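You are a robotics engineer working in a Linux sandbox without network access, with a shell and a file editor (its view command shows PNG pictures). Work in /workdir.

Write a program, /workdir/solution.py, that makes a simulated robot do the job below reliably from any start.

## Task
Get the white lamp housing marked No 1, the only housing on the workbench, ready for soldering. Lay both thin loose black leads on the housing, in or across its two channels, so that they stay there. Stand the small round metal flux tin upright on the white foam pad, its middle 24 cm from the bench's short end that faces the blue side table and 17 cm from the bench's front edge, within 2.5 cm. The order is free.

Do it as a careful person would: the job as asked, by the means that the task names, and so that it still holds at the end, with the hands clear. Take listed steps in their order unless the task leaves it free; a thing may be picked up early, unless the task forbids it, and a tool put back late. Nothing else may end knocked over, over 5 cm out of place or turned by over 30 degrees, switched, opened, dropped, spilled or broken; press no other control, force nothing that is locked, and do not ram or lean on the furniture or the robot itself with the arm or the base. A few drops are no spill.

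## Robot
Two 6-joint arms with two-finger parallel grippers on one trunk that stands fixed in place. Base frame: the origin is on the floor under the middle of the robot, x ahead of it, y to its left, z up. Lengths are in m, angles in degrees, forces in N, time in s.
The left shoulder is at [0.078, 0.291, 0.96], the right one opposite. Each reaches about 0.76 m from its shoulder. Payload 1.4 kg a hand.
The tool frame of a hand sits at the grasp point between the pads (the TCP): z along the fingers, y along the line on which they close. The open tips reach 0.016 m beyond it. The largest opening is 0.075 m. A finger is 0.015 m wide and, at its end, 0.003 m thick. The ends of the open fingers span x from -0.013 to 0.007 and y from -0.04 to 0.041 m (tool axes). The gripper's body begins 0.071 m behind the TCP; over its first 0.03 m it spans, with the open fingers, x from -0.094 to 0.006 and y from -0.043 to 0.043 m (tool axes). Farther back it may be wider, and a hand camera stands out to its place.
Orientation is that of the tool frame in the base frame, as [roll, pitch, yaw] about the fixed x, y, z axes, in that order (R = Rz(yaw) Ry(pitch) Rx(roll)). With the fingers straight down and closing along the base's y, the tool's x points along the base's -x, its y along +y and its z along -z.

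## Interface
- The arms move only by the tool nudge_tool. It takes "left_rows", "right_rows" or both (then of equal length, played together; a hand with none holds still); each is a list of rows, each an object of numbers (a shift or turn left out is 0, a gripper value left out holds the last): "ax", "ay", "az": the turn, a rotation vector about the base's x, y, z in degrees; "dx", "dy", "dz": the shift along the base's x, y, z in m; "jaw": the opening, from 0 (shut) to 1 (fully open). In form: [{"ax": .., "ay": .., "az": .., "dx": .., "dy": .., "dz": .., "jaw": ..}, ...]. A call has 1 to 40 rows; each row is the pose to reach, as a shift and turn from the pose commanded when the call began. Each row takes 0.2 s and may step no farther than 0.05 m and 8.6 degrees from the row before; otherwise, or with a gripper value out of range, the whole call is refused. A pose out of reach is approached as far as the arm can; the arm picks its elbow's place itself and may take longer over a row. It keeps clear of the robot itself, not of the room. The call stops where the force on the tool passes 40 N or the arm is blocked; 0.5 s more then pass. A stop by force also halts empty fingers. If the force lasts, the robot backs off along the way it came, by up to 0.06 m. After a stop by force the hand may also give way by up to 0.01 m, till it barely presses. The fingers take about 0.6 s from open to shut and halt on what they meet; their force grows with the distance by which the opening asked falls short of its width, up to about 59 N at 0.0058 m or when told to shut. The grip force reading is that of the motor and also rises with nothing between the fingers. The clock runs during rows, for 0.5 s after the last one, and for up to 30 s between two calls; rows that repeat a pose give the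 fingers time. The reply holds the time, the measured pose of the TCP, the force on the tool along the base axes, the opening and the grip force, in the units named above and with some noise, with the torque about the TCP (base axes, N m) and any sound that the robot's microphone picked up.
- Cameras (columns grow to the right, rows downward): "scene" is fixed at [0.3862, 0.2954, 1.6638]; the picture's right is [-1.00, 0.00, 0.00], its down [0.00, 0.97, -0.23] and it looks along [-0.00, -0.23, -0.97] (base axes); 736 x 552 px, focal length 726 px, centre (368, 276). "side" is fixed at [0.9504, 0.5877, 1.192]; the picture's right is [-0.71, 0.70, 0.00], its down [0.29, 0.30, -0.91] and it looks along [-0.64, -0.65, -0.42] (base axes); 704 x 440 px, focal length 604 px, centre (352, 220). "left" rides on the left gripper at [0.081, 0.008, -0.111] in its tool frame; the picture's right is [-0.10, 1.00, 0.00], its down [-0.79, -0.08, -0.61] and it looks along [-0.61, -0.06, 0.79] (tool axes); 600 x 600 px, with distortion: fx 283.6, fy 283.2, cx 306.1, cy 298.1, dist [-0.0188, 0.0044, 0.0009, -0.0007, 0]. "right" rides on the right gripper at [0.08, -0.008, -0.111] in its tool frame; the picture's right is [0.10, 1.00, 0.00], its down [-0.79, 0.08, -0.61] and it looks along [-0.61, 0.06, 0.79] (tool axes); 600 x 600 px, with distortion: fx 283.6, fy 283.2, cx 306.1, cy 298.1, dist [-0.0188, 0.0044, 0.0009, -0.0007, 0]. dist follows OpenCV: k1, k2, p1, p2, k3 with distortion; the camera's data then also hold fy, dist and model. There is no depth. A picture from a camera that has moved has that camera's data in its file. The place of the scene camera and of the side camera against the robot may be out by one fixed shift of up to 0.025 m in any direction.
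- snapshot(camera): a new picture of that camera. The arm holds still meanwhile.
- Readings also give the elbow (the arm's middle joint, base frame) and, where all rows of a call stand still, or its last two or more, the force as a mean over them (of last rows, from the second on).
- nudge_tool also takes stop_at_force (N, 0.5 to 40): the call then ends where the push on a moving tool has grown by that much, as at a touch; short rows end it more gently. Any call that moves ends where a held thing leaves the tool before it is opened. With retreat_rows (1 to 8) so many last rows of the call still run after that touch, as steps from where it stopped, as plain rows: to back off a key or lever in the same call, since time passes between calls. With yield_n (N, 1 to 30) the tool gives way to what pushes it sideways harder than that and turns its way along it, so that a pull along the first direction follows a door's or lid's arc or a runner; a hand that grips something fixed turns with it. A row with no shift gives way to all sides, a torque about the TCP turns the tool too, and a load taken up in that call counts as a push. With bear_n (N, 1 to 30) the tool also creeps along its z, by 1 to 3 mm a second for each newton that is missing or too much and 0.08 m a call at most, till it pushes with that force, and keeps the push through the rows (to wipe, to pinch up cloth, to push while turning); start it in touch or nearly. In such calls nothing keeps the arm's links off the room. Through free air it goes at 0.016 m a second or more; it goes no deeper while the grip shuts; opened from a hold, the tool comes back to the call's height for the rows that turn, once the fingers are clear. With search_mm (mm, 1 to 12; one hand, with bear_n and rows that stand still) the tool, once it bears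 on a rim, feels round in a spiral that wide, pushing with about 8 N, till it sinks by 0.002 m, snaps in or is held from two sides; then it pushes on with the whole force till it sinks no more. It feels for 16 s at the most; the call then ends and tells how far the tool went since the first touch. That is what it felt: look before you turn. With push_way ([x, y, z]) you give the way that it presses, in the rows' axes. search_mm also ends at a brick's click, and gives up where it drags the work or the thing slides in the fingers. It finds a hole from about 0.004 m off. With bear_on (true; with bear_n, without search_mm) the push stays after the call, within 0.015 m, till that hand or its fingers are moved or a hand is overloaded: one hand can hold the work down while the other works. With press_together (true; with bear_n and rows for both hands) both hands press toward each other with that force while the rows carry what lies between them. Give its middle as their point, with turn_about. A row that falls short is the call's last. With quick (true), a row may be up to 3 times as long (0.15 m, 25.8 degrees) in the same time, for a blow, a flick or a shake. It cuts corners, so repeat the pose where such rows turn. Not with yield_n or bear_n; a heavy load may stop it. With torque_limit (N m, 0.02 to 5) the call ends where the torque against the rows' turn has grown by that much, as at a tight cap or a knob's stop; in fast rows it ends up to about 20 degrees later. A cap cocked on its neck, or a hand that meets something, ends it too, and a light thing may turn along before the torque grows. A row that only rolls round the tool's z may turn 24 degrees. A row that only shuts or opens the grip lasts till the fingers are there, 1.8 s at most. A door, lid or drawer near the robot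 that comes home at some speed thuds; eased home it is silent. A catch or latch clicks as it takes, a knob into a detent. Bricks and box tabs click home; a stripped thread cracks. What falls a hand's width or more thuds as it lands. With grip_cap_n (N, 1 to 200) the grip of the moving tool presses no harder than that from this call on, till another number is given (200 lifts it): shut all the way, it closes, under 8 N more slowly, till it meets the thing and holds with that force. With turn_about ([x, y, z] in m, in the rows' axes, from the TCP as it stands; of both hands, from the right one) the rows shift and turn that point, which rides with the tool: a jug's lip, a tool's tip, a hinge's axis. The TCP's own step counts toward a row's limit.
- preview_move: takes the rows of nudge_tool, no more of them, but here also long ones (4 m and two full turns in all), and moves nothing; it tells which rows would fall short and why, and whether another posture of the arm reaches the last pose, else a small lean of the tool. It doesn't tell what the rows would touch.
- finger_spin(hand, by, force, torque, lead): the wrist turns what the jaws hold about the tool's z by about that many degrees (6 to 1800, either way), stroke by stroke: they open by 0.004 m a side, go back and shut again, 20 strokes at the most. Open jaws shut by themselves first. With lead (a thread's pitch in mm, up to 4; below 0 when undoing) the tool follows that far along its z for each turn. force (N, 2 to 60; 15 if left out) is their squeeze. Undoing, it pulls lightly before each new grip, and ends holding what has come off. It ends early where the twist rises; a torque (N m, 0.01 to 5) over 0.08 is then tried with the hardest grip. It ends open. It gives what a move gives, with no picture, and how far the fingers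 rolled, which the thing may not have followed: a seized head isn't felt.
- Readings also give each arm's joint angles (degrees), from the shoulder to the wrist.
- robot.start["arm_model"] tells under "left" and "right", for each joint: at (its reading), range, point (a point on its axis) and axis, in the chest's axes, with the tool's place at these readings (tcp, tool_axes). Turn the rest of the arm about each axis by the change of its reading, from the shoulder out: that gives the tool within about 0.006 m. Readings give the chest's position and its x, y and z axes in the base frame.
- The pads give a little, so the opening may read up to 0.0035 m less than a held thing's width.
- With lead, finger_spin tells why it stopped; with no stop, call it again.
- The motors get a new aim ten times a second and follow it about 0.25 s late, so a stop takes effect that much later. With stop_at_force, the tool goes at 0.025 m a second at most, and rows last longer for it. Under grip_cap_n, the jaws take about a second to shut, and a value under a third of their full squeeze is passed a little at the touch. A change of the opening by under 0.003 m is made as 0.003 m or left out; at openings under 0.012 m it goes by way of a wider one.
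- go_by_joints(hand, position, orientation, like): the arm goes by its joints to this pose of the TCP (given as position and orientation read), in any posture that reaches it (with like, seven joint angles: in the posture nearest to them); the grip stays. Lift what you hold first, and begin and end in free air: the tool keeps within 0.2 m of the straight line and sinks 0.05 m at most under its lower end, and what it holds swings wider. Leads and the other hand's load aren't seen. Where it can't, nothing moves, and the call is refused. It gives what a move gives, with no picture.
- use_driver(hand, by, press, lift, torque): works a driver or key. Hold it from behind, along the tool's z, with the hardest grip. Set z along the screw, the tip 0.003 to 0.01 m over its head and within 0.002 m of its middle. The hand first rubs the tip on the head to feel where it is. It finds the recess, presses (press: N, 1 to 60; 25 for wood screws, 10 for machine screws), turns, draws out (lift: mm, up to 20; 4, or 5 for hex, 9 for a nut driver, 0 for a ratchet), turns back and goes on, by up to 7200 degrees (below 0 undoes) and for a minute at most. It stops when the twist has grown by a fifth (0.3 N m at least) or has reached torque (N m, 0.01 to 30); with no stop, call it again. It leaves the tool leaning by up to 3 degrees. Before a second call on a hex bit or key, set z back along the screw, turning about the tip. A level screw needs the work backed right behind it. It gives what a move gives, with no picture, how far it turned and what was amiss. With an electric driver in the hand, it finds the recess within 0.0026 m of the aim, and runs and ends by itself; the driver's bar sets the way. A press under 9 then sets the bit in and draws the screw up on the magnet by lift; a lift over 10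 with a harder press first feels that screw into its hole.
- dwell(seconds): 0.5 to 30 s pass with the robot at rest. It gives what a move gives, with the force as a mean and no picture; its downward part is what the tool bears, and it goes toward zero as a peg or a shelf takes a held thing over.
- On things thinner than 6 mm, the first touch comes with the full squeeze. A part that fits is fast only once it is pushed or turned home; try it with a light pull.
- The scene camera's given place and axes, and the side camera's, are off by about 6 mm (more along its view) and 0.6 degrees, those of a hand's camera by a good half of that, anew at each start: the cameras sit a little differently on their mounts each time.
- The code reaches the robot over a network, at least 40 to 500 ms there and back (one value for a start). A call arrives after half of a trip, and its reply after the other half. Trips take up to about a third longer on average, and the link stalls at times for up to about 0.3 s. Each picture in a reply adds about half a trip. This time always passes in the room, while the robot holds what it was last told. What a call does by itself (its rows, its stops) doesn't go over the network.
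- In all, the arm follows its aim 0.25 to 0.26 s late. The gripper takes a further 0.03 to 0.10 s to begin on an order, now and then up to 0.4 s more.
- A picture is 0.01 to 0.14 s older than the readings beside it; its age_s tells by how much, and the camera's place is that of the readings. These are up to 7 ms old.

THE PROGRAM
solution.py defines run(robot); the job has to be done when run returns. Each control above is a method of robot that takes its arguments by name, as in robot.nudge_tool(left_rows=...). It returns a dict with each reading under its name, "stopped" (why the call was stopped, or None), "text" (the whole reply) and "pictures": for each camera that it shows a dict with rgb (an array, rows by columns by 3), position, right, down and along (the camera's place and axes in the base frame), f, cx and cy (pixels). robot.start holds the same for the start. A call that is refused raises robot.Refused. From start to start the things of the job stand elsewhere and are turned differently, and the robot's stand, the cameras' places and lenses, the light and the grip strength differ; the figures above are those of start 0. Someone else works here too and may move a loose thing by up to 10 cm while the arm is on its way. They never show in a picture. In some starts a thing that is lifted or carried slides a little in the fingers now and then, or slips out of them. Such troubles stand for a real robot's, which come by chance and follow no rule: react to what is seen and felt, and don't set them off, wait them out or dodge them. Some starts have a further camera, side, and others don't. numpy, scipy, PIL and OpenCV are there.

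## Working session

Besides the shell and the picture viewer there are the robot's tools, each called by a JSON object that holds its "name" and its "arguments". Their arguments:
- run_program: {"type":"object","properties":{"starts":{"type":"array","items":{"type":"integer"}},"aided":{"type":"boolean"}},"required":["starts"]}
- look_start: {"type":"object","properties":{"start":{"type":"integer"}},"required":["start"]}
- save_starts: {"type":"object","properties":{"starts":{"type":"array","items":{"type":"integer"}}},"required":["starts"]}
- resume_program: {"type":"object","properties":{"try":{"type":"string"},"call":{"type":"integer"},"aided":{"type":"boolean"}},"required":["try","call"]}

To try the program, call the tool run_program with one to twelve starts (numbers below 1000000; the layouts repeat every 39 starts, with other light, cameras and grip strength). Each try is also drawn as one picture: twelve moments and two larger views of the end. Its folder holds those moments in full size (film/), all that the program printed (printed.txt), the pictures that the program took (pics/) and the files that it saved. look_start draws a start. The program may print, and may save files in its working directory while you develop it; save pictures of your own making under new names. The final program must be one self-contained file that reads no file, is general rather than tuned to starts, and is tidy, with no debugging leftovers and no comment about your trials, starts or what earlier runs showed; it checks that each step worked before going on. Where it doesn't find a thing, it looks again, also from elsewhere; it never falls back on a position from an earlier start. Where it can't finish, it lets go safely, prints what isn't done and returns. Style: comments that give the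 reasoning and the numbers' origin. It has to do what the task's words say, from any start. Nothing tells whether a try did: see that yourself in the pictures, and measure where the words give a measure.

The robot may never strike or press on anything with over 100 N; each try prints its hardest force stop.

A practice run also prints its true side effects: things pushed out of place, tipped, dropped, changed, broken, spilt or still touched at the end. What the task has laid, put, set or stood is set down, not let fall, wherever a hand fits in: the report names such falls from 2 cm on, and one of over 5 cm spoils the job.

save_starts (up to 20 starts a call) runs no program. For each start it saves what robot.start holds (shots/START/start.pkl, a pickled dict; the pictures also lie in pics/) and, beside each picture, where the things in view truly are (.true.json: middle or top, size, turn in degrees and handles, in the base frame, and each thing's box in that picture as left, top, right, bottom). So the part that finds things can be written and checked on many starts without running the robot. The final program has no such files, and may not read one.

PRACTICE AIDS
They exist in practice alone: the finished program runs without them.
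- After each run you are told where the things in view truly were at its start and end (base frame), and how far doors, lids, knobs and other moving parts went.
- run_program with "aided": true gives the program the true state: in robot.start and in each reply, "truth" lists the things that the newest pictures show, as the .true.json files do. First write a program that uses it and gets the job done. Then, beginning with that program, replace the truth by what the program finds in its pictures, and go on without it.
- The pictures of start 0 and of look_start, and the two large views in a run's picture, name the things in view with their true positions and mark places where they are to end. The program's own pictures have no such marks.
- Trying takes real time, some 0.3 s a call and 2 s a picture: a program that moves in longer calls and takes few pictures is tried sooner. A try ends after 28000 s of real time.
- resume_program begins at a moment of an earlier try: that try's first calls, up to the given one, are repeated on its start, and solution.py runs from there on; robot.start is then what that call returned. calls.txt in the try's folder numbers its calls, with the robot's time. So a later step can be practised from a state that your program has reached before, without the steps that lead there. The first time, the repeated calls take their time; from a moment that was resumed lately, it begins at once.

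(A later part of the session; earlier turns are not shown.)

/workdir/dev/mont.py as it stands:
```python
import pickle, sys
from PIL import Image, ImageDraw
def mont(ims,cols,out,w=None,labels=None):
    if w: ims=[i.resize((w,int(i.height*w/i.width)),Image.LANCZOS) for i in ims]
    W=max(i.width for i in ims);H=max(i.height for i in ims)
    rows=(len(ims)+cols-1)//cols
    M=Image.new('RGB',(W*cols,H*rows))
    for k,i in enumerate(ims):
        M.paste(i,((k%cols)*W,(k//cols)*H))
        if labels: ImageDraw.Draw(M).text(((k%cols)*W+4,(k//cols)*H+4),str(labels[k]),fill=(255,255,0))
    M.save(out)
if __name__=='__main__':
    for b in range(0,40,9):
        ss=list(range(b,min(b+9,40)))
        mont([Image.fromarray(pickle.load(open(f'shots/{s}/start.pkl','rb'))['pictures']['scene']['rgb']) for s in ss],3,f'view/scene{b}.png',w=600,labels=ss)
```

View /workdir/view/a.png

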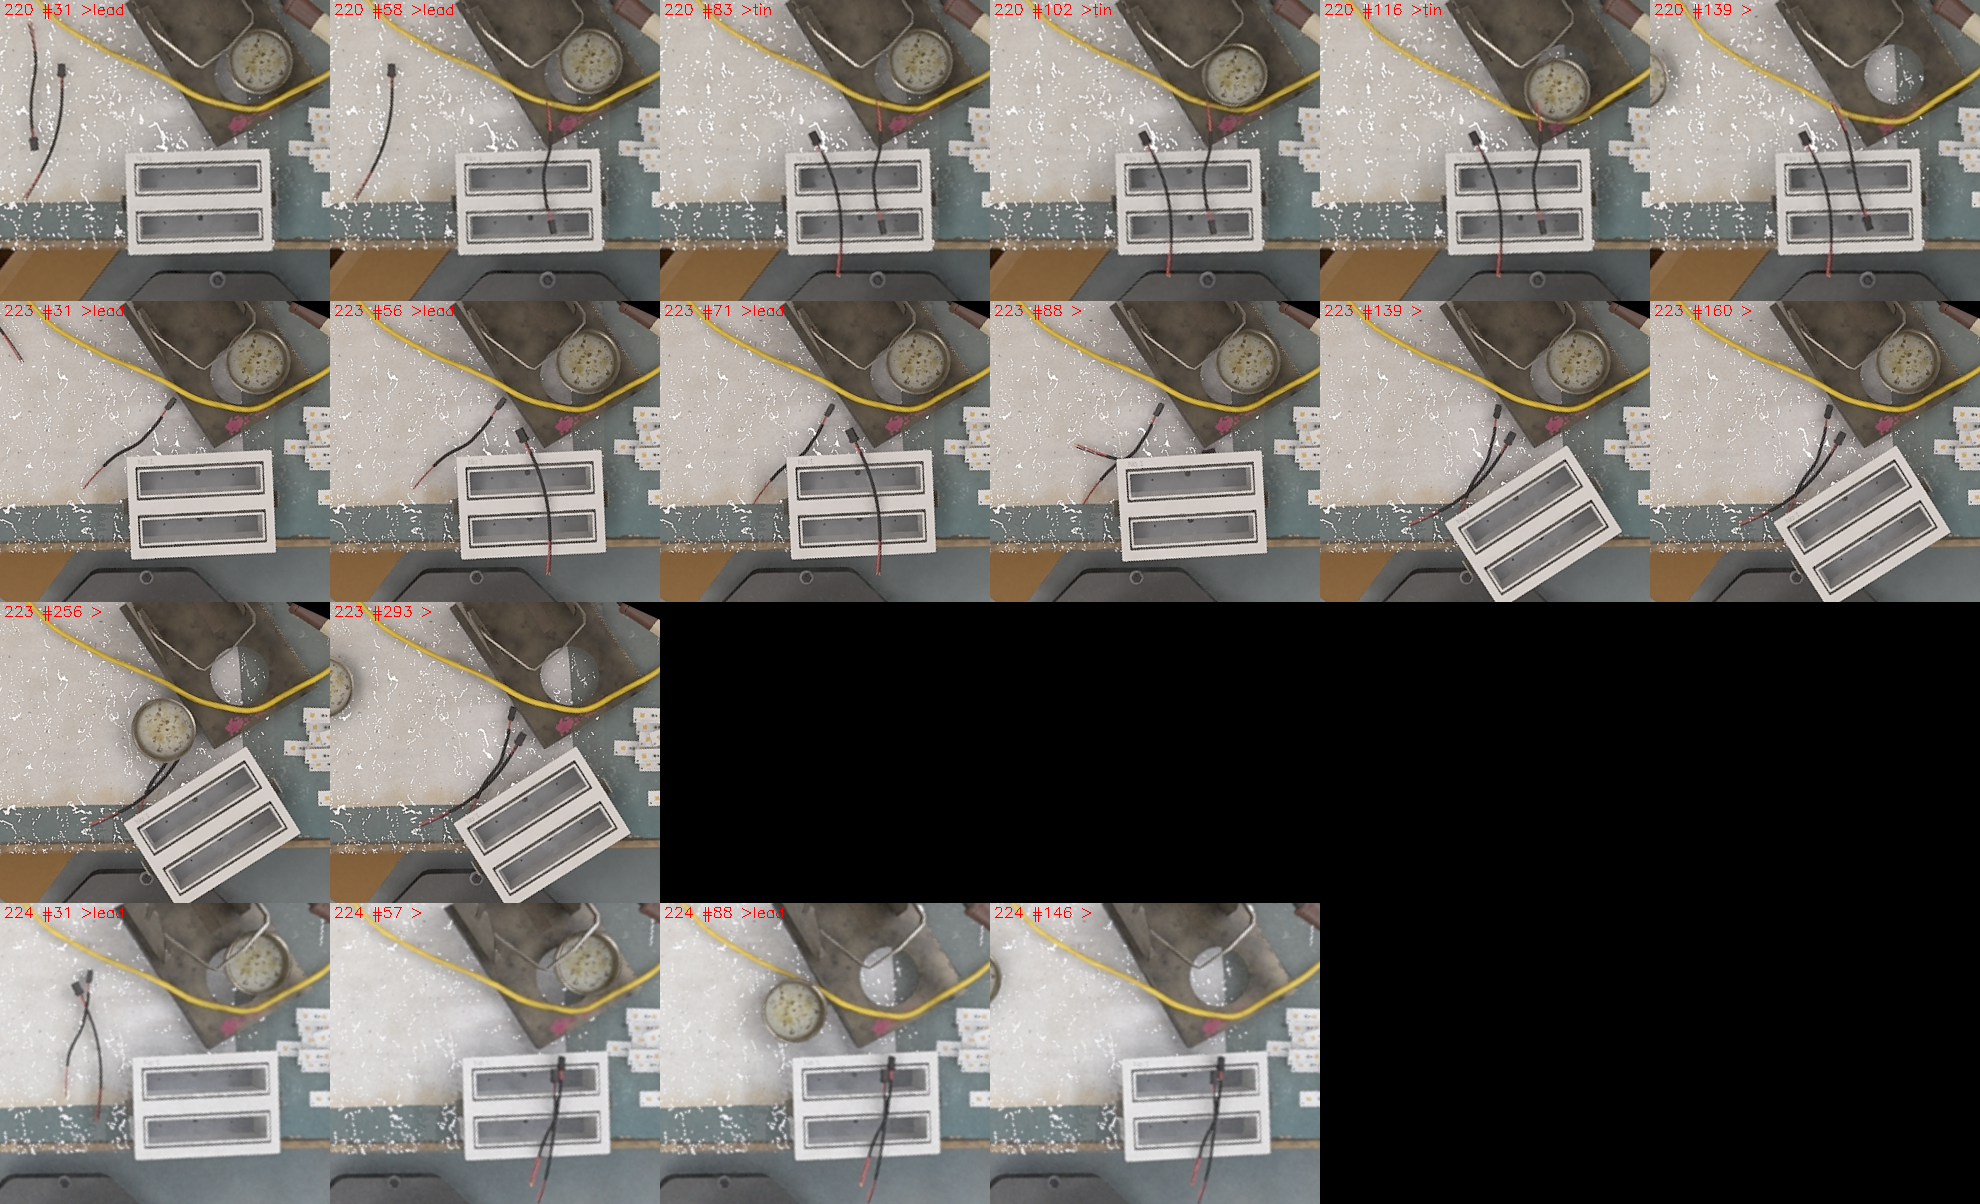

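```bash
cd /workdir; for r in 223 217 222 220; do echo == $r; grep -E 'lead plan|  track|gripped|way out|held end|place plan|offset|SETBACK|^survey h' runs/022_start$r/log.txt | sed -E 's/survey housing (\[[^]]*\]).*loose/S \1 loose/' | cut -c1-150 | awk '/FORCED|forced drop lead/{f=1} f' | head -$([ $r = 223 ] && echo 32 || echo 20); done
```

```text
== 223
SETBACK forced drop lead 0.56
S [0.4342 -0.0695 0.811 92.8077 0. 0.] loose ([0.6302 0.1611 0.766], [0.4916 -0.0022 0.7661]) laid ()
lead plan 3.445 left [0.6081 0.1327 0.762] (24, 31) 0.0305
  track 0.025 -0.01467 -2 seen 1 cover 1
  track 0.003333 0.0004 0 seen 0.8491 cover 1
  gripped 0.0026
  way out [-0.0299 -0.0624 -0.] [3.0774 2.2705 2.6001 1.9894 1.8624 inf inf]
  held end 0.05401 True planned 0.034
place plan 5.35e-32 [0.4199 -0.0919 0.811] (5, 31)
  offset [0.0004 -0.0002 0.0014]
S [0.4342 -0.0696 0.811 92.7439 0. 0.] loose ([0.4912 -0.0024 0.766]) laid ([0.4407 -0.0794 0.8132])
lead plan 8.091 left [0.4676 0.0264 0.762] (-82, 45) 0.035
  track -0.015 -0.01333 -4 seen 1 cover 1
  track 0.005 -0.0036 -6 seen 1 cover 1
  gripped 0
SETBACK the fingers didn't close on a lead
S [0.4332 -0.0695 0.811 92.8948 0. 0.] loose ([0.4811 -0.0045 0.8007]) laid ([0.4417 -0.0793 0.8131])
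lead plan 7.599 left [0.4965 -0.0218 0.7977] (5, 24) 0.0395
  track -0.02 0.002667 10 seen 1 cover 0.6566
  track -0.01 0.008 10 seen 1 cover 0.7432
  gripped 0
SETBACK the fingers didn't close on a lead
S [0.4329 -0.0701 0.811 93.3089 0. 0.] loose ([0.4808 -0.0039 0.8005]) laid ()
lead plan 6.182 right [0.5044 -0.0276 0.7921] (-7, 17) 0.035
  track -0.01 -0.02267 4 seen 1 cover 0.7747
  track 0.01 0.002 8 seen 0.9861 cover 0.679
  gripped 0.0025
  held end 0 False planned 0.106
SETBACK the lead is held too near its end
S [0.4121 -0.0812 0.811 122.5363 0. 0.] loose ([0.4359 -0.0476 0.8128], [0.4317 -0.0558 0.8143]) laid ()
lead plan 2.261 left [0.4098 -0.0375 0.811] (-24, 17) 0.026
  track -0.03 -0.02 8 seen 0.9021 cover 0.6801
== 217
SETBACK forced drop lead 0.65
S [0.4851 -0.0557 0.811 92.2718 0. 0.] loose ([0.5411 0.2681 0.766], [0.5067 0.0306 0.766]) laid ()
lead plan 0.7581 left [0.5368 0.2808 0.762] (-45, 24) 0.026
  track 0.005 -0.009333 4 seen 1 cover 0.9933
  track -0.003333 -0.0032 2 seen 1 cover 1
  gripped 0.0024
  held end 0.05601 True planned 0.058
place plan 0.3381 [0.4717 -0.0352 0.811] (1, 24)
  offset [0.0051 0.0011 -0.0014]
S [0.4851 -0.0557 0.811 92.2689 0. 0.] loose ([0.511 0.0306 0.791]) laid ([0.4815 -0.0406 0.8142])
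lead plan 6.32 left [0.5312 0.0392 0.7759] (-99, 45) 0.0395
  track -0.01 0.001333 4 seen 0.9987 cover 0.711
  track -0.005 -0.0028 6 seen 0.8054 cover 0.8957
  gripped 0.0029
  held end 0.08201 True planned 0.046
place plan 0.133 [0.4975 -0.078 0.811] (8, 45)
  offset [-0.0031 -0.0068 0.0016]
S [0.4785 -0.0629 0.811 99.0019 0. 0.] loose () laid ([0.4726 -0.0483 0.814], [0.5033 -0.0917 0.8137])
  gripped 0.0038
SETBACK forced drop tin 0.44
== 222
SETBACK forced drop lead 0.54
S [0.4355 -0.0589 0.811 92.0566 0. 0.] loose ([0.5275 0.0761 0.766], [0.4929 0.0101 0.766]) laid ()
lead plan 0.4962 left [0.5298 0.0714 0.762] (17, 17) 0.026
  track 0.005 -0.001333 0 seen 0.9814 cover 1
  track -0.001667 0.002 0 seen 0.9143 cover 1
  gripped 0.0027
  held end 0.07202 True planned 0.07
place plan 0.5445 [0.4377 -0.0416 0.811] (7, 17)
  offset [0.0027 -0.0002 -0.0004]
S [0.4355 -0.059 0.811 92.0732 0. 0.] loose ([0.4947 0.0081 0.766]) laid ([0.4472 -0.037 0.8135])
lead plan 3.743 left [0.4971 0.044 0.762] (-111, 38) 0.0305
  track 0 -0.009333 0 seen 1 cover 1
  track 0 -0.0012 2 seen 0.8403 cover 1
  gripped 0.0023
  held end 0.028 True planned 0.034
place plan 5.35e-32 [0.3968 -0.0793 0.811] (1, 38)
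  offset [-0.0117 -0.0003 -0.0004]
S [0.4243 -0.06 0.811 94.1205 0. 0.] loose () laid ([0.4331 -0.0606 0.8141])
  gripped 0.0042
SETBACK forced drop tin 0.56
== 220
SETBACK forced drop lead 0.41
S [0.3883 0.0005 0.811 91.8666 0. 0.] loose ([0.478 0.1692 0.766], [0.4539 0.1524 0.766]) laid ()
lead plan 2.22 left [0.49 0.1722 0.762] (-1, 17) 0.026
  track -0.01 0.001333 0 seen 0.9152 cover 0.9848
  track 0 -0.0004 0 seen 0.9549 cover 0.9743
  gripped 0.0029
  held end 0 False planned 0.082
place plan 5.35e-32 [0.4004 -0.0191 0.811] (2, 17)
  offset [0.0023 0.0016 -0.0005]
S [0.3884 0.0004 0.811 91.8253 0. 0.] loose ([0.4539 0.1524 0.766]) laid ([0.4015 -0.0176 0.8148])
lead plan 2.664e-06 left [0.4522 0.1482 0.762] (-16, 17) 0.026
  track 0.005 -0.001333 -2 seen 0.9813 cover 0.9855
  track 0.001667 0 -2 seen 0.98 cover 0.978
  gripped 0.0029
  held end 0.06221 True planned 0.07
place plan 5.284e-30 [0.3803 0.0173 0.811] (6, 17)
  offset [0.0018 0.0011 -0.002]
S [0.3883 0.0004 0.811 91.9079 0. 0.] loose () laid ([0.3994 0.0264 0.8139], [0.4004 -0.0176 0.8148])
  gripped 0.004
SETBACK forced drop tin 0.22
```

```bash
cd /workdir; awk '/pic #56 scene/,/pic #71 scene/' runs/022_start223/log.txt | grep -E '^      #' | cut -c1-110; ls runs/022_start223/o_0[5-9]*; python3 - <<'E'
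from PIL import Image
import sys,glob
sys.path.insert(0,'dev')
from mont import mont
fs=sorted(glob.glob('runs/022_start223/o_05*trk*')+glob.glob('runs/022_start223/o_06*trk*'))+sorted(glob.glob('runs/022_start217/o_0[567]*'))[:3]+sorted(glob.glob('runs/022_start222/o_0[567]*'))[:3]+sorted(glob.glob('runs/022_start220/o_04*end*'))
mont([Image.open(f) for f in fs],3,'view/a.png',w=600,labels=[f[14:] for f in fs])
E
```

```text
      #57 t112 l [0.4649 0.0279 0.8253] aim [-0.002 -0.002 -0.007] F [2. -1. 2.] op 0.0346 
      #59 t114 l [0.4893 0.0272 0.7866] aim [0.001 -0.001 -0.004] F [-5. 2. 2.] op 0.0346 
      #61 t115 l [0.4861 0.0328 0.7739] aim [-0.002 0.003 -0.008] F [-1. -0. 2.] op 0.0346 
      #62 t116 l [0.4837 0.0314 0.7683] aim [-0.003 0.001 -0.008] F [-0. -1. 2.] op 0.0346 
      #63 t117 l [0.4826 0.0323 0.7632] aim [-0.002 0.001 -0.009] F [-4. 2. 2.] op 0.0345 
      #64 t118 l [0.4826 0.0321 0.7628] aim [-0.002 0.002 -0.013] F [-4. 2. 5.] op 0.0345 
      #65 t118 l [0.4825 0.0321 0.7625] aim [-0.002 0.002 -0.018] F [-4. 3. 6.] op 0.0345 
      #66 t120 l [0.4878 0.0286 0.7622] aim [-0.007 0.005 -0.018] F [-2. 1. 5.] op 0 
      #67 t120 l [0.4881 0.0282 0.7636] aim [-0. 0. -0.001] F [0. 1. -1.] op 0 
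      #68 t121 l [0.4796 0.0277 0.7641] aim [0.008 0.001 -0.002] F [-0. 1. 2.] op 0.0208 
      #69 t123 l [0.4822 0.03 0.811] aim [0.003 -0. 0.006] F [-4. 0. -2.] op 0.0211 
      #70 t131 l [0.2201 0.5377 0.9894] aim [-0.004 -0. 0.002] F [3. 3. 2.] op 0.0211 
runs/022_start223/o_058_trk.jpg
runs/022_start223/o_060_trk.jpg
runs/022_start223/o_073_trk.jpg
runs/022_start223/o_075_trk.jpg
```

View /workdir/view/a.png

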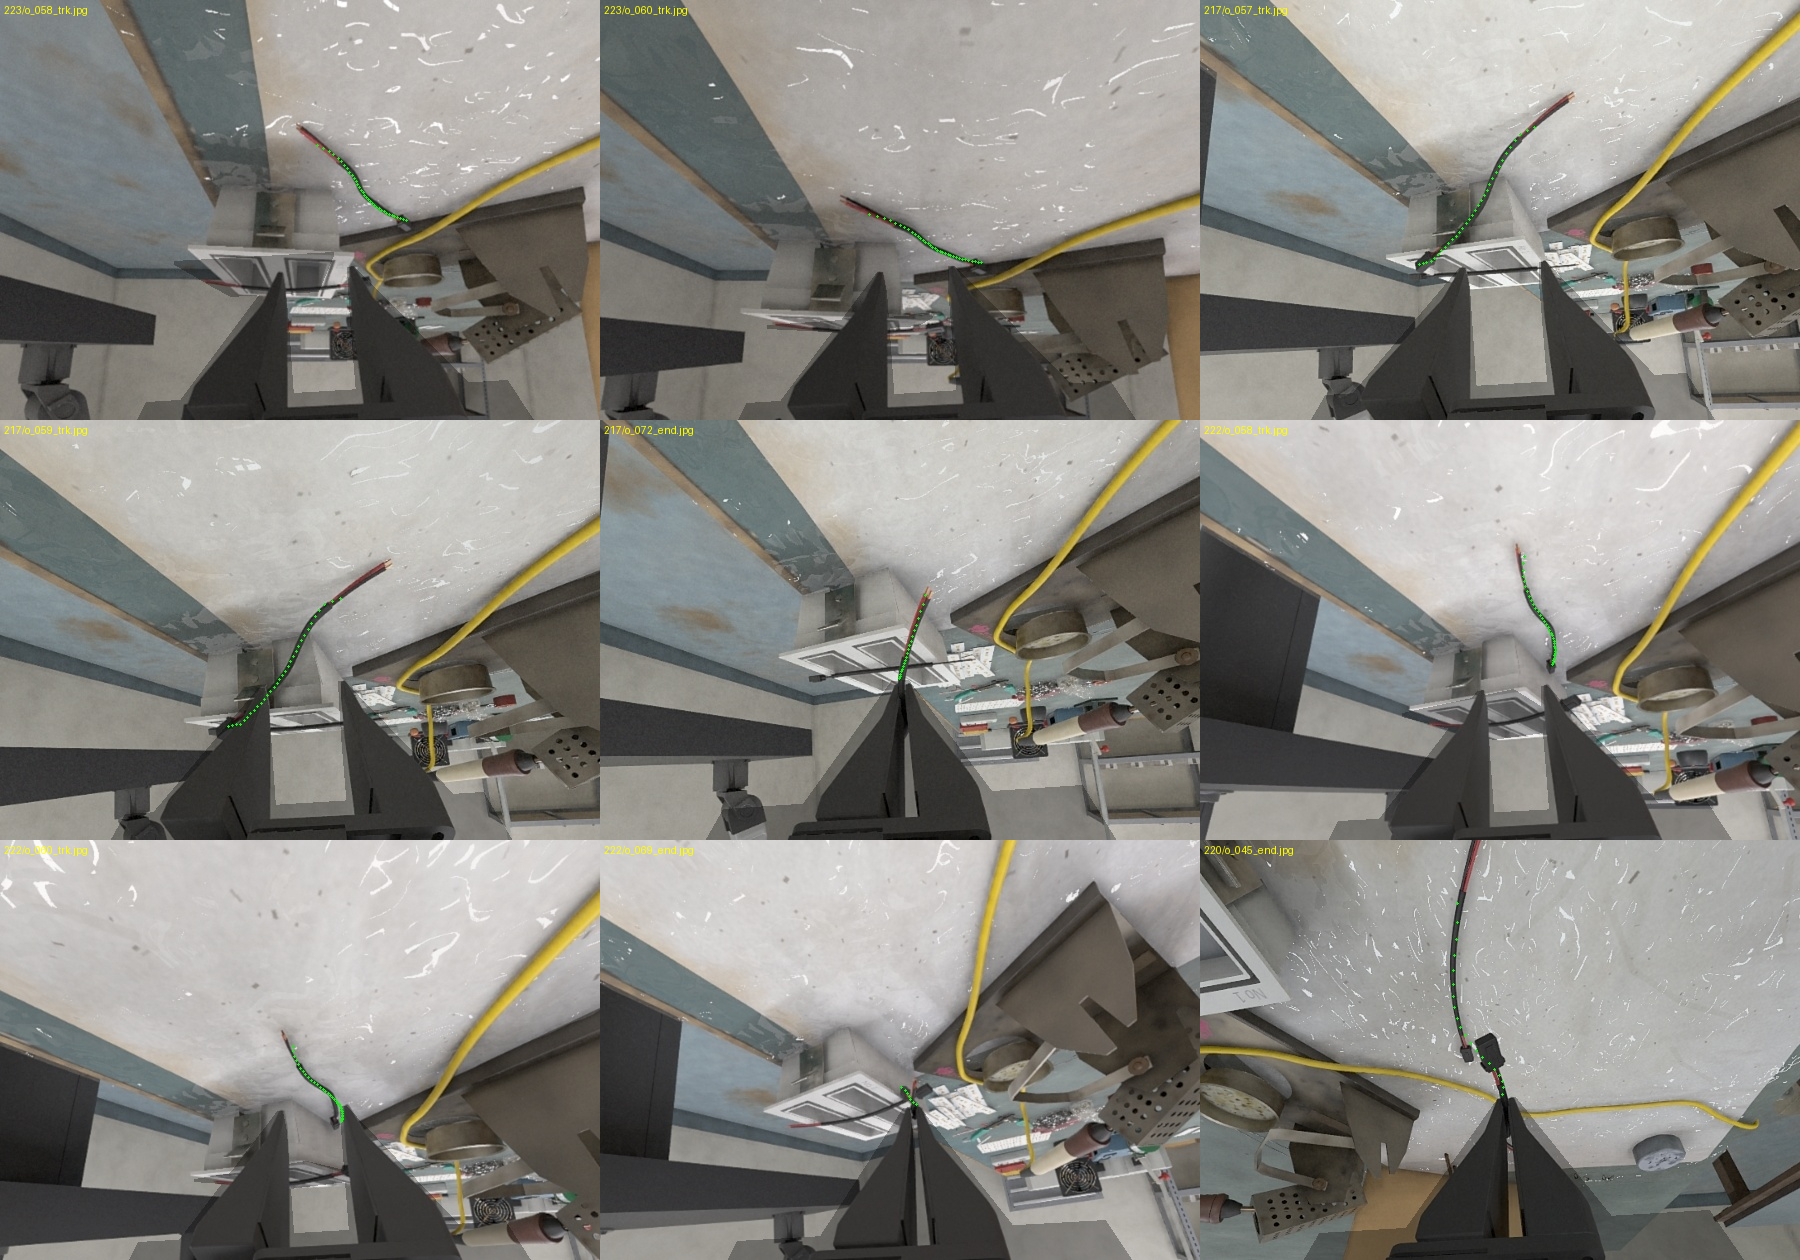

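```bash
cd /workdir; ls; wc -l src/*.py; cat dev/build.py; tail -5 solution.py
```

```text
dev
pics
runs
shots
solution.py
src
src_v1
src_v2
src_v3
src_v4
start0
view
  123 src/a_base.py
  112 src/b_see.py
  129 src/c_leads.py
  114 src/d_tin.py
  238 src/e_arm.py
  167 src/f_plan.py
  420 src/g_job.py
   48 src/y_debug.py
 1351 total
import glob,sys,re
final=len(sys.argv)>1
def source(final=False):
    t=''.join(open(f).read() for f in sorted(glob.glob('/workdir/src/[a-%s]_*.py'%('x' if final else 'y'))))
    drop='#D' if final else '#F'
    return ''.join(l.replace('  #F\n','\n') for l in t.splitlines(True) if not l.rstrip().endswith(drop))
if __name__=='__main__':
    t=source(final); open('/workdir/solution.py','w').write(t); compile(t,'s','exec'); print(len(t.splitlines()),'lines')
                    return r
                return call
        return Proxy()
D=Debug()
D.drops={'lead':[(0.3,0.9)],'tin':[(0.15,0.65)]}
```

```bash
cd /workdir; cat src/a_base.py src/b_see.py
```

```text
import contextlib
import itertools

import cv2
import numpy as np
from scipy import ndimage
from scipy.spatial import cKDTree
from scipy.spatial.transform import Rotation

UP = np.array([0.0, 0.0, 1.0])
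BENCH_Z = 0.760
PAD_Z = 0.762
LEAD_Z = 0.766
HOUSING_Z = 0.811
LAID_Z = HOUSING_Z + 0.004
FLANGE = np.array([0.0709, 0.0491])
GASKET = np.array([0.0618, 0.0154])
CHANNEL_OFFSET = 0.0226
WORK_AREA = np.array([[0.25, -0.35], [0.90, 0.58]])


def turn(axis, degrees):
    """Rotation matrices about one axis, for an angle or an array of angles."""
    vector = np.radians(degrees)[..., None] * np.asarray(axis, float)
    return Rotation.from_rotvec(vector.reshape(-1, 3)).as_matrix().reshape(vector.shape + (3,))


def heading(degrees):
    angle = np.radians(degrees)
    return np.stack([np.cos(angle), np.sin(angle), 0 * angle], -1)


def bearing(vector):
    return np.degrees(np.arctan2(vector[..., 1], vector[..., 0]))


def at_height(xy, z):
    xy = np.asarray(xy, float)[..., :2]
    return np.concatenate([xy, np.broadcast_to(z, xy.shape[:-1])[..., None]], -1)


def polyline(corners, step=0.004):
    corners = np.asarray(corners, float)
    return np.vstack([np.linspace(a, b, int(np.linalg.norm(b - a) / step) + 2)
                      for a, b in zip(corners, corners[1:])])


def climb(score, start, spread, rounds=14, size=300):
    """Maximise score (rows of parameters -> values) by sampling round the best rows so far."""
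    rng = np.random.default_rng(0)
    spread = np.asarray(spread, float)
    best = start + spread * rng.normal(size=(4 * size, len(spread)))
    values = score(best)
    for k in range(rounds):
        keep = np.argsort(-values)[:size // 10]
        best, values = best[keep], values[keep]
        a, b, c = best[rng.integers(len(best), size=(3, size))]
        trial = a + 0.6 * (b - c) + 0.3 * 0.8 ** k * spread * rng.normal(size=a.shape)
        best, values = np.vstack([best, trial]), np.r_[values, score(trial)]
    return best[values.argmax()], values.max()


class View:
    """One picture with the geometry of its camera."""

    def __init__(self, picture, shift=0.0, wobble=0.0):
        self.rgb, self.wobble = picture["rgb"].astype(np.float32), wobble
        self.position = np.array(picture["position"]) + shift
        self.axes = np.array([picture["right"], picture["down"], picture["along"]])
        self.focal = np.array([picture["f"], picture.get("fy", picture["f"])])
        self.centre = np.array([picture["cx"], picture["cy"]])
        self.dist = picture.get("dist", np.zeros(5))
        self.hidden = np.zeros(self.rgb.shape[:2], np.float32)

    def project(self, points):
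        local = (points - self.position) @ self.axes.T
        depth = np.maximum(local[..., 2], 1e-3)
        x, y = np.clip(local[..., 0] / depth, -2, 2), np.clip(local[..., 1] / depth, -2, 2)
        k1, k2, p1, p2, k3 = self.dist
        r2 = x * x + y * y
        gain = 1 + r2 * (k1 + r2 * (k2 + r2 * k3))
        return self.centre + self.focal * np.stack([x * gain + 2 * p1 * x * y + p2 * (r2 + 2 * x * x),
                                                    y * gain + p1 * (r2 + 2 * y * y) + 2 * p2 * x * y], -1)

    def outline(self, points):
        """A mask of the picture's part that a convex body with these points covers."""
        return cv2.fillConvexPoly(np.zeros_like(self.hidden), cv2.convexHull(np.int32(self.project(points))), 1.0)

    def shade(self, blur=0.6):
        """Log brightness, in which contrasts don't depend on the light."""
        return np.log(cv2.GaussianBlur(self.rgb.mean(2), (0, 0), blur) + 10)


def lookup(image, pixels, outside=0.0):
    """Bilinear samples of an image at an array of (column, row) pairs."""
    grid = pixels.reshape(-1, pixels.shape[-2], 2).astype(np.float32)
    values = cv2.remap(image, grid, None, cv2.INTER_LINEAR, borderValue=(outside,) * 4)
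    return values.reshape(pixels.shape[:-1] + image.shape[2:])


class Chart:
    """A view redrawn from straight above on a level plane: rows along x, columns along y."""

    def __init__(self, view, z, area=WORK_AREA, pitch=0.001):
        self.low, self.pitch, self.z = np.asarray(area[0])[:2], pitch, z
        axes = [np.arange(area[0][k], area[1][k], pitch) for k in (0, 1)]
        self.xy = np.stack(np.meshgrid(*axes, indexing="ij"), -1)
        pixels = view.project(at_height(self.xy, z))
        self.rgb = lookup(view.rgb, pixels)
        self.seen = lookup(view.hidden, pixels, 1.0) < 0.01
        self.matt = cv2.morphologyEx(self.rgb, cv2.MORPH_OPEN, self.disc(0.003))
        bright = self.matt[self.seen] if self.seen.any() else np.ones((1, 3))
        self.white = np.median(bright[bright[:, 1] >= np.percentile(bright[:, 1], 85)], axis=0)

    def disc(self, radius):
        return cv2.getStructuringElement(cv2.MORPH_ELLIPSE, (2 * round(radius / self.pitch) + 1,) * 2)

    def tone(self, image):
        """Log colour against the white of the pad, free of exposure and colour cast."""
        return np.log((image + 8) / (self.white + 8)).astype(np.float32)

    def at(self, image, points):
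        return lookup(image.astype(np.float32), ((points[..., :2] - self.low) / self.pitch)[..., ::-1])


def find_bench(view):
    """The front corner at the short end, and the directions from it into the bench."""
    chart = Chart(view, BENCH_Z)
    tone = cv2.GaussianBlur(chart.tone(chart.matt), (0, 0), 1.0)
    brown = np.where(chart.seen & (tone[..., 1] < -0.35), tone[..., 0] - tone[..., 2], np.nan)
    middle = WORK_AREA.mean(0)
    depth, run = np.arange(-0.33, 0.0, 0.001), np.arange(-0.46, 0.46, 0.002)

    def strip(angle):
        grid = middle + depth[:, None, None] * heading(angle)[:2] + run[:, None] * heading(angle + 90)[:2]
        band = chart.at(brown, grid)
        ridge = band - np.maximum(np.roll(band, 9, 0), np.roll(band, -9, 0))
        return np.clip(np.nan_to_num(ridge), 0, 0.25) / 0.25, grid

    angle = max(np.arange(-15.0, 15.1, 1.0), key=lambda a: strip(a)[0].sum(1).max())
    angle = max(angle + np.arange(-0.75, 0.8, 0.25), key=lambda a: strip(a)[0].sum(1).max())
    ridge, grid = strip(angle)
    row = ndimage.gaussian_filter1d(ridge.sum(1), 2).argmax()
    if ridge[row].sum() * 0.002 < 0.10:
        return None
    inward, along = heading(angle)[:2], heading(angle + 90)[:2]
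    band = grid[row] + np.arange(0.008, 0.14, 0.002)[:, None, None] * inward
    colour = chart.at(tone, band)
    plain = (chart.at(chart.seen, band) > 0.99)
    pad = ndimage.binary_opening(plain & (colour[..., 1] > -0.3), np.ones((15, 40)))
    if not pad.any():
        return None
    pad = ndimage.binary_dilation(pad, iterations=3)
    plain &= ~pad
    glint = chart.at(cv2.blur(np.float32(chart.tone(chart.rgb)[..., 1] - tone[..., 1] > 0.3), (2, 2)), band)

    def step(values, width):
        """What each place along the edge has just before it, less what it has just after."""
        kernel = np.r_[np.ones(width), 0, -np.ones(width)] / width
        return ndimage.correlate1d(values, kernel, axis=min(1, values.ndim - 1))

    usable = ndimage.minimum_filter1d(plain, 7, axis=1)
    count = usable.sum(0) + 10
    change = np.linalg.norm(step(np.stack([colour[..., 1], 4 * (colour[..., 0] - colour[..., 1]),
                                           4 * (colour[..., 2] - colour[..., 1])], -1), 3), axis=-1)
    cues = np.array([(np.minimum(change / 0.3, 1) * usable).sum(0) / count,
                     np.clip(step((glint * plain).sum(0) / (plain.sum(0) + 10), 8) / 0.1, 0, 1),
                     np.clip(step(ridge[row - 2:row + 3].max(0), 12) / 0.7, 0, 1)])
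    pad_end = np.flatnonzero(pad.any(0))[-1]
    total = cues.sum(0) * (run > run[pad_end] - 0.01) * (usable.sum(0) > 8)
    column = total.argmax()
    D('  bench', cues[:, column], ridge[row].sum() * 0.002, angle, np.where(np.abs(run-run[column])>0.015,total,0).max())  #D
    if total[column] < 0.8:
        return None
    return grid[row, column] - 0.0045 * inward, inward, -along


def housing_pattern(a, b):
    """Log brightness of the housing's top at a along it and b across; nan beside it."""
    local = np.abs(np.stack([a, np.abs(b) - CHANNEL_OFFSET], -1))
    value = np.where((local < GASKET + 0.001).all(-1), -1.0, 0.0)
    return np.where((np.abs(a) < FLANGE[0]) & (np.abs(b) < FLANGE[1]), value, np.nan)


def placed(points, poses):
    """Model points under many poses: rows of x, y, z, yaw and two tilts (degrees)."""
    R = Rotation.from_euler("zxy", poses[:, 3:6], degrees=True).as_matrix()
    return poses[:, None, :3] + points @ R.transpose(0, 2, 1)


def find_housing(view, area=WORK_AREA, expected=None):
    """The middle of the housing's top as x, y, z, yaw of its long side and two tilts."""
    chart = Chart(view, HOUSING_Z, area, 0.002)
    tone = np.clip(chart.tone(chart.rgb)[..., 1], -0.8, -0.2) + 0.5
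    tone = np.where(chart.seen, tone, 0).astype(np.float32)
    u, v = np.meshgrid(*[np.arange(-44, 45) * chart.pitch] * 2, indexing="ij")
    best = (-1.0,)
    for yaw in range(0, 180, 5):
        c, s = heading(yaw)[:2]
        pattern = housing_pattern(u * c + v * s, v * c - u * s)
        kernel = np.nan_to_num(pattern - np.nanmean(pattern))
        match = cv2.filter2D(tone, -1, kernel / np.abs(kernel).sum(), borderType=cv2.BORDER_CONSTANT)
        best = max(best, (match.max(), yaw, match.argmax()))
    guesses = [np.r_[chart.xy.reshape(-1, 2)[best[2]], HOUSING_Z, best[1], 0, 0], expected]

    def frame(half, grow, offsets=(CHANNEL_OFFSET, -CHANNEL_OFFSET)):
        t, one = np.linspace(-0.8, 0.8, 9), np.ones(9)
        side = np.vstack([np.c_[t * half[0], one * (half[1] + grow)], np.c_[one * (half[0] + grow), t * half[1]]])
        return at_height(np.vstack([sign * side + [0, offset] for offset in offsets for sign in (1, -1)]), 0.0)

    def fit(pairs, blur, start, spread):
        light, dark = (np.vstack(points) for points in zip(*pairs))
        shade = view.shade(blur)

        def score(poses):
            a, b = (lookup(shade, view.project(placed(points, poses))) for points in (light, dark))
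            return np.tanh(2 * (a - b)).mean(1)

        return climb(score, start, spread, size=200)

    broad = [(frame(GASKET, 0.004), frame(GASKET, -0.006)), (frame(FLANGE, -0.002, [0]), frame(FLANGE, 0.002, [0]))]
    fine = [(frame(GASKET, 0.003), frame(GASKET, 0)), (frame(GASKET, -0.0022), frame(GASKET, 0)),
            (frame(GASKET, -0.0022), frame(GASKET, -0.005))]
    spread = np.array([0.004, 0.004, 0.012, 2.0, view.wobble, view.wobble])
    rough = [fit(broad, 2.0, guess, spread)[0] for guess in guesses if guess is not None]
    pose, value = max((fit(broad + fine, 0.6, pose, spread * [0.4, 0.4, 0.7, 0.5, 0.5, 0.5]) for pose in rough),
                      key=lambda found: found[1])
    D('  housing', pose, best[0], value)  #D
    return pose if value > 0.3 else None


def sight_housing(view, surveyed):
    """The housing's pose as another camera sees it, or None if it is gone or has been turned."""
    pose = find_housing(view, [surveyed[:2] - 0.16, surveyed[:2] + 0.16], surveyed)
    return None if pose is None or abs((pose[3] - surveyed[3] + 90) % 180 - 90) > 12 else pose
```

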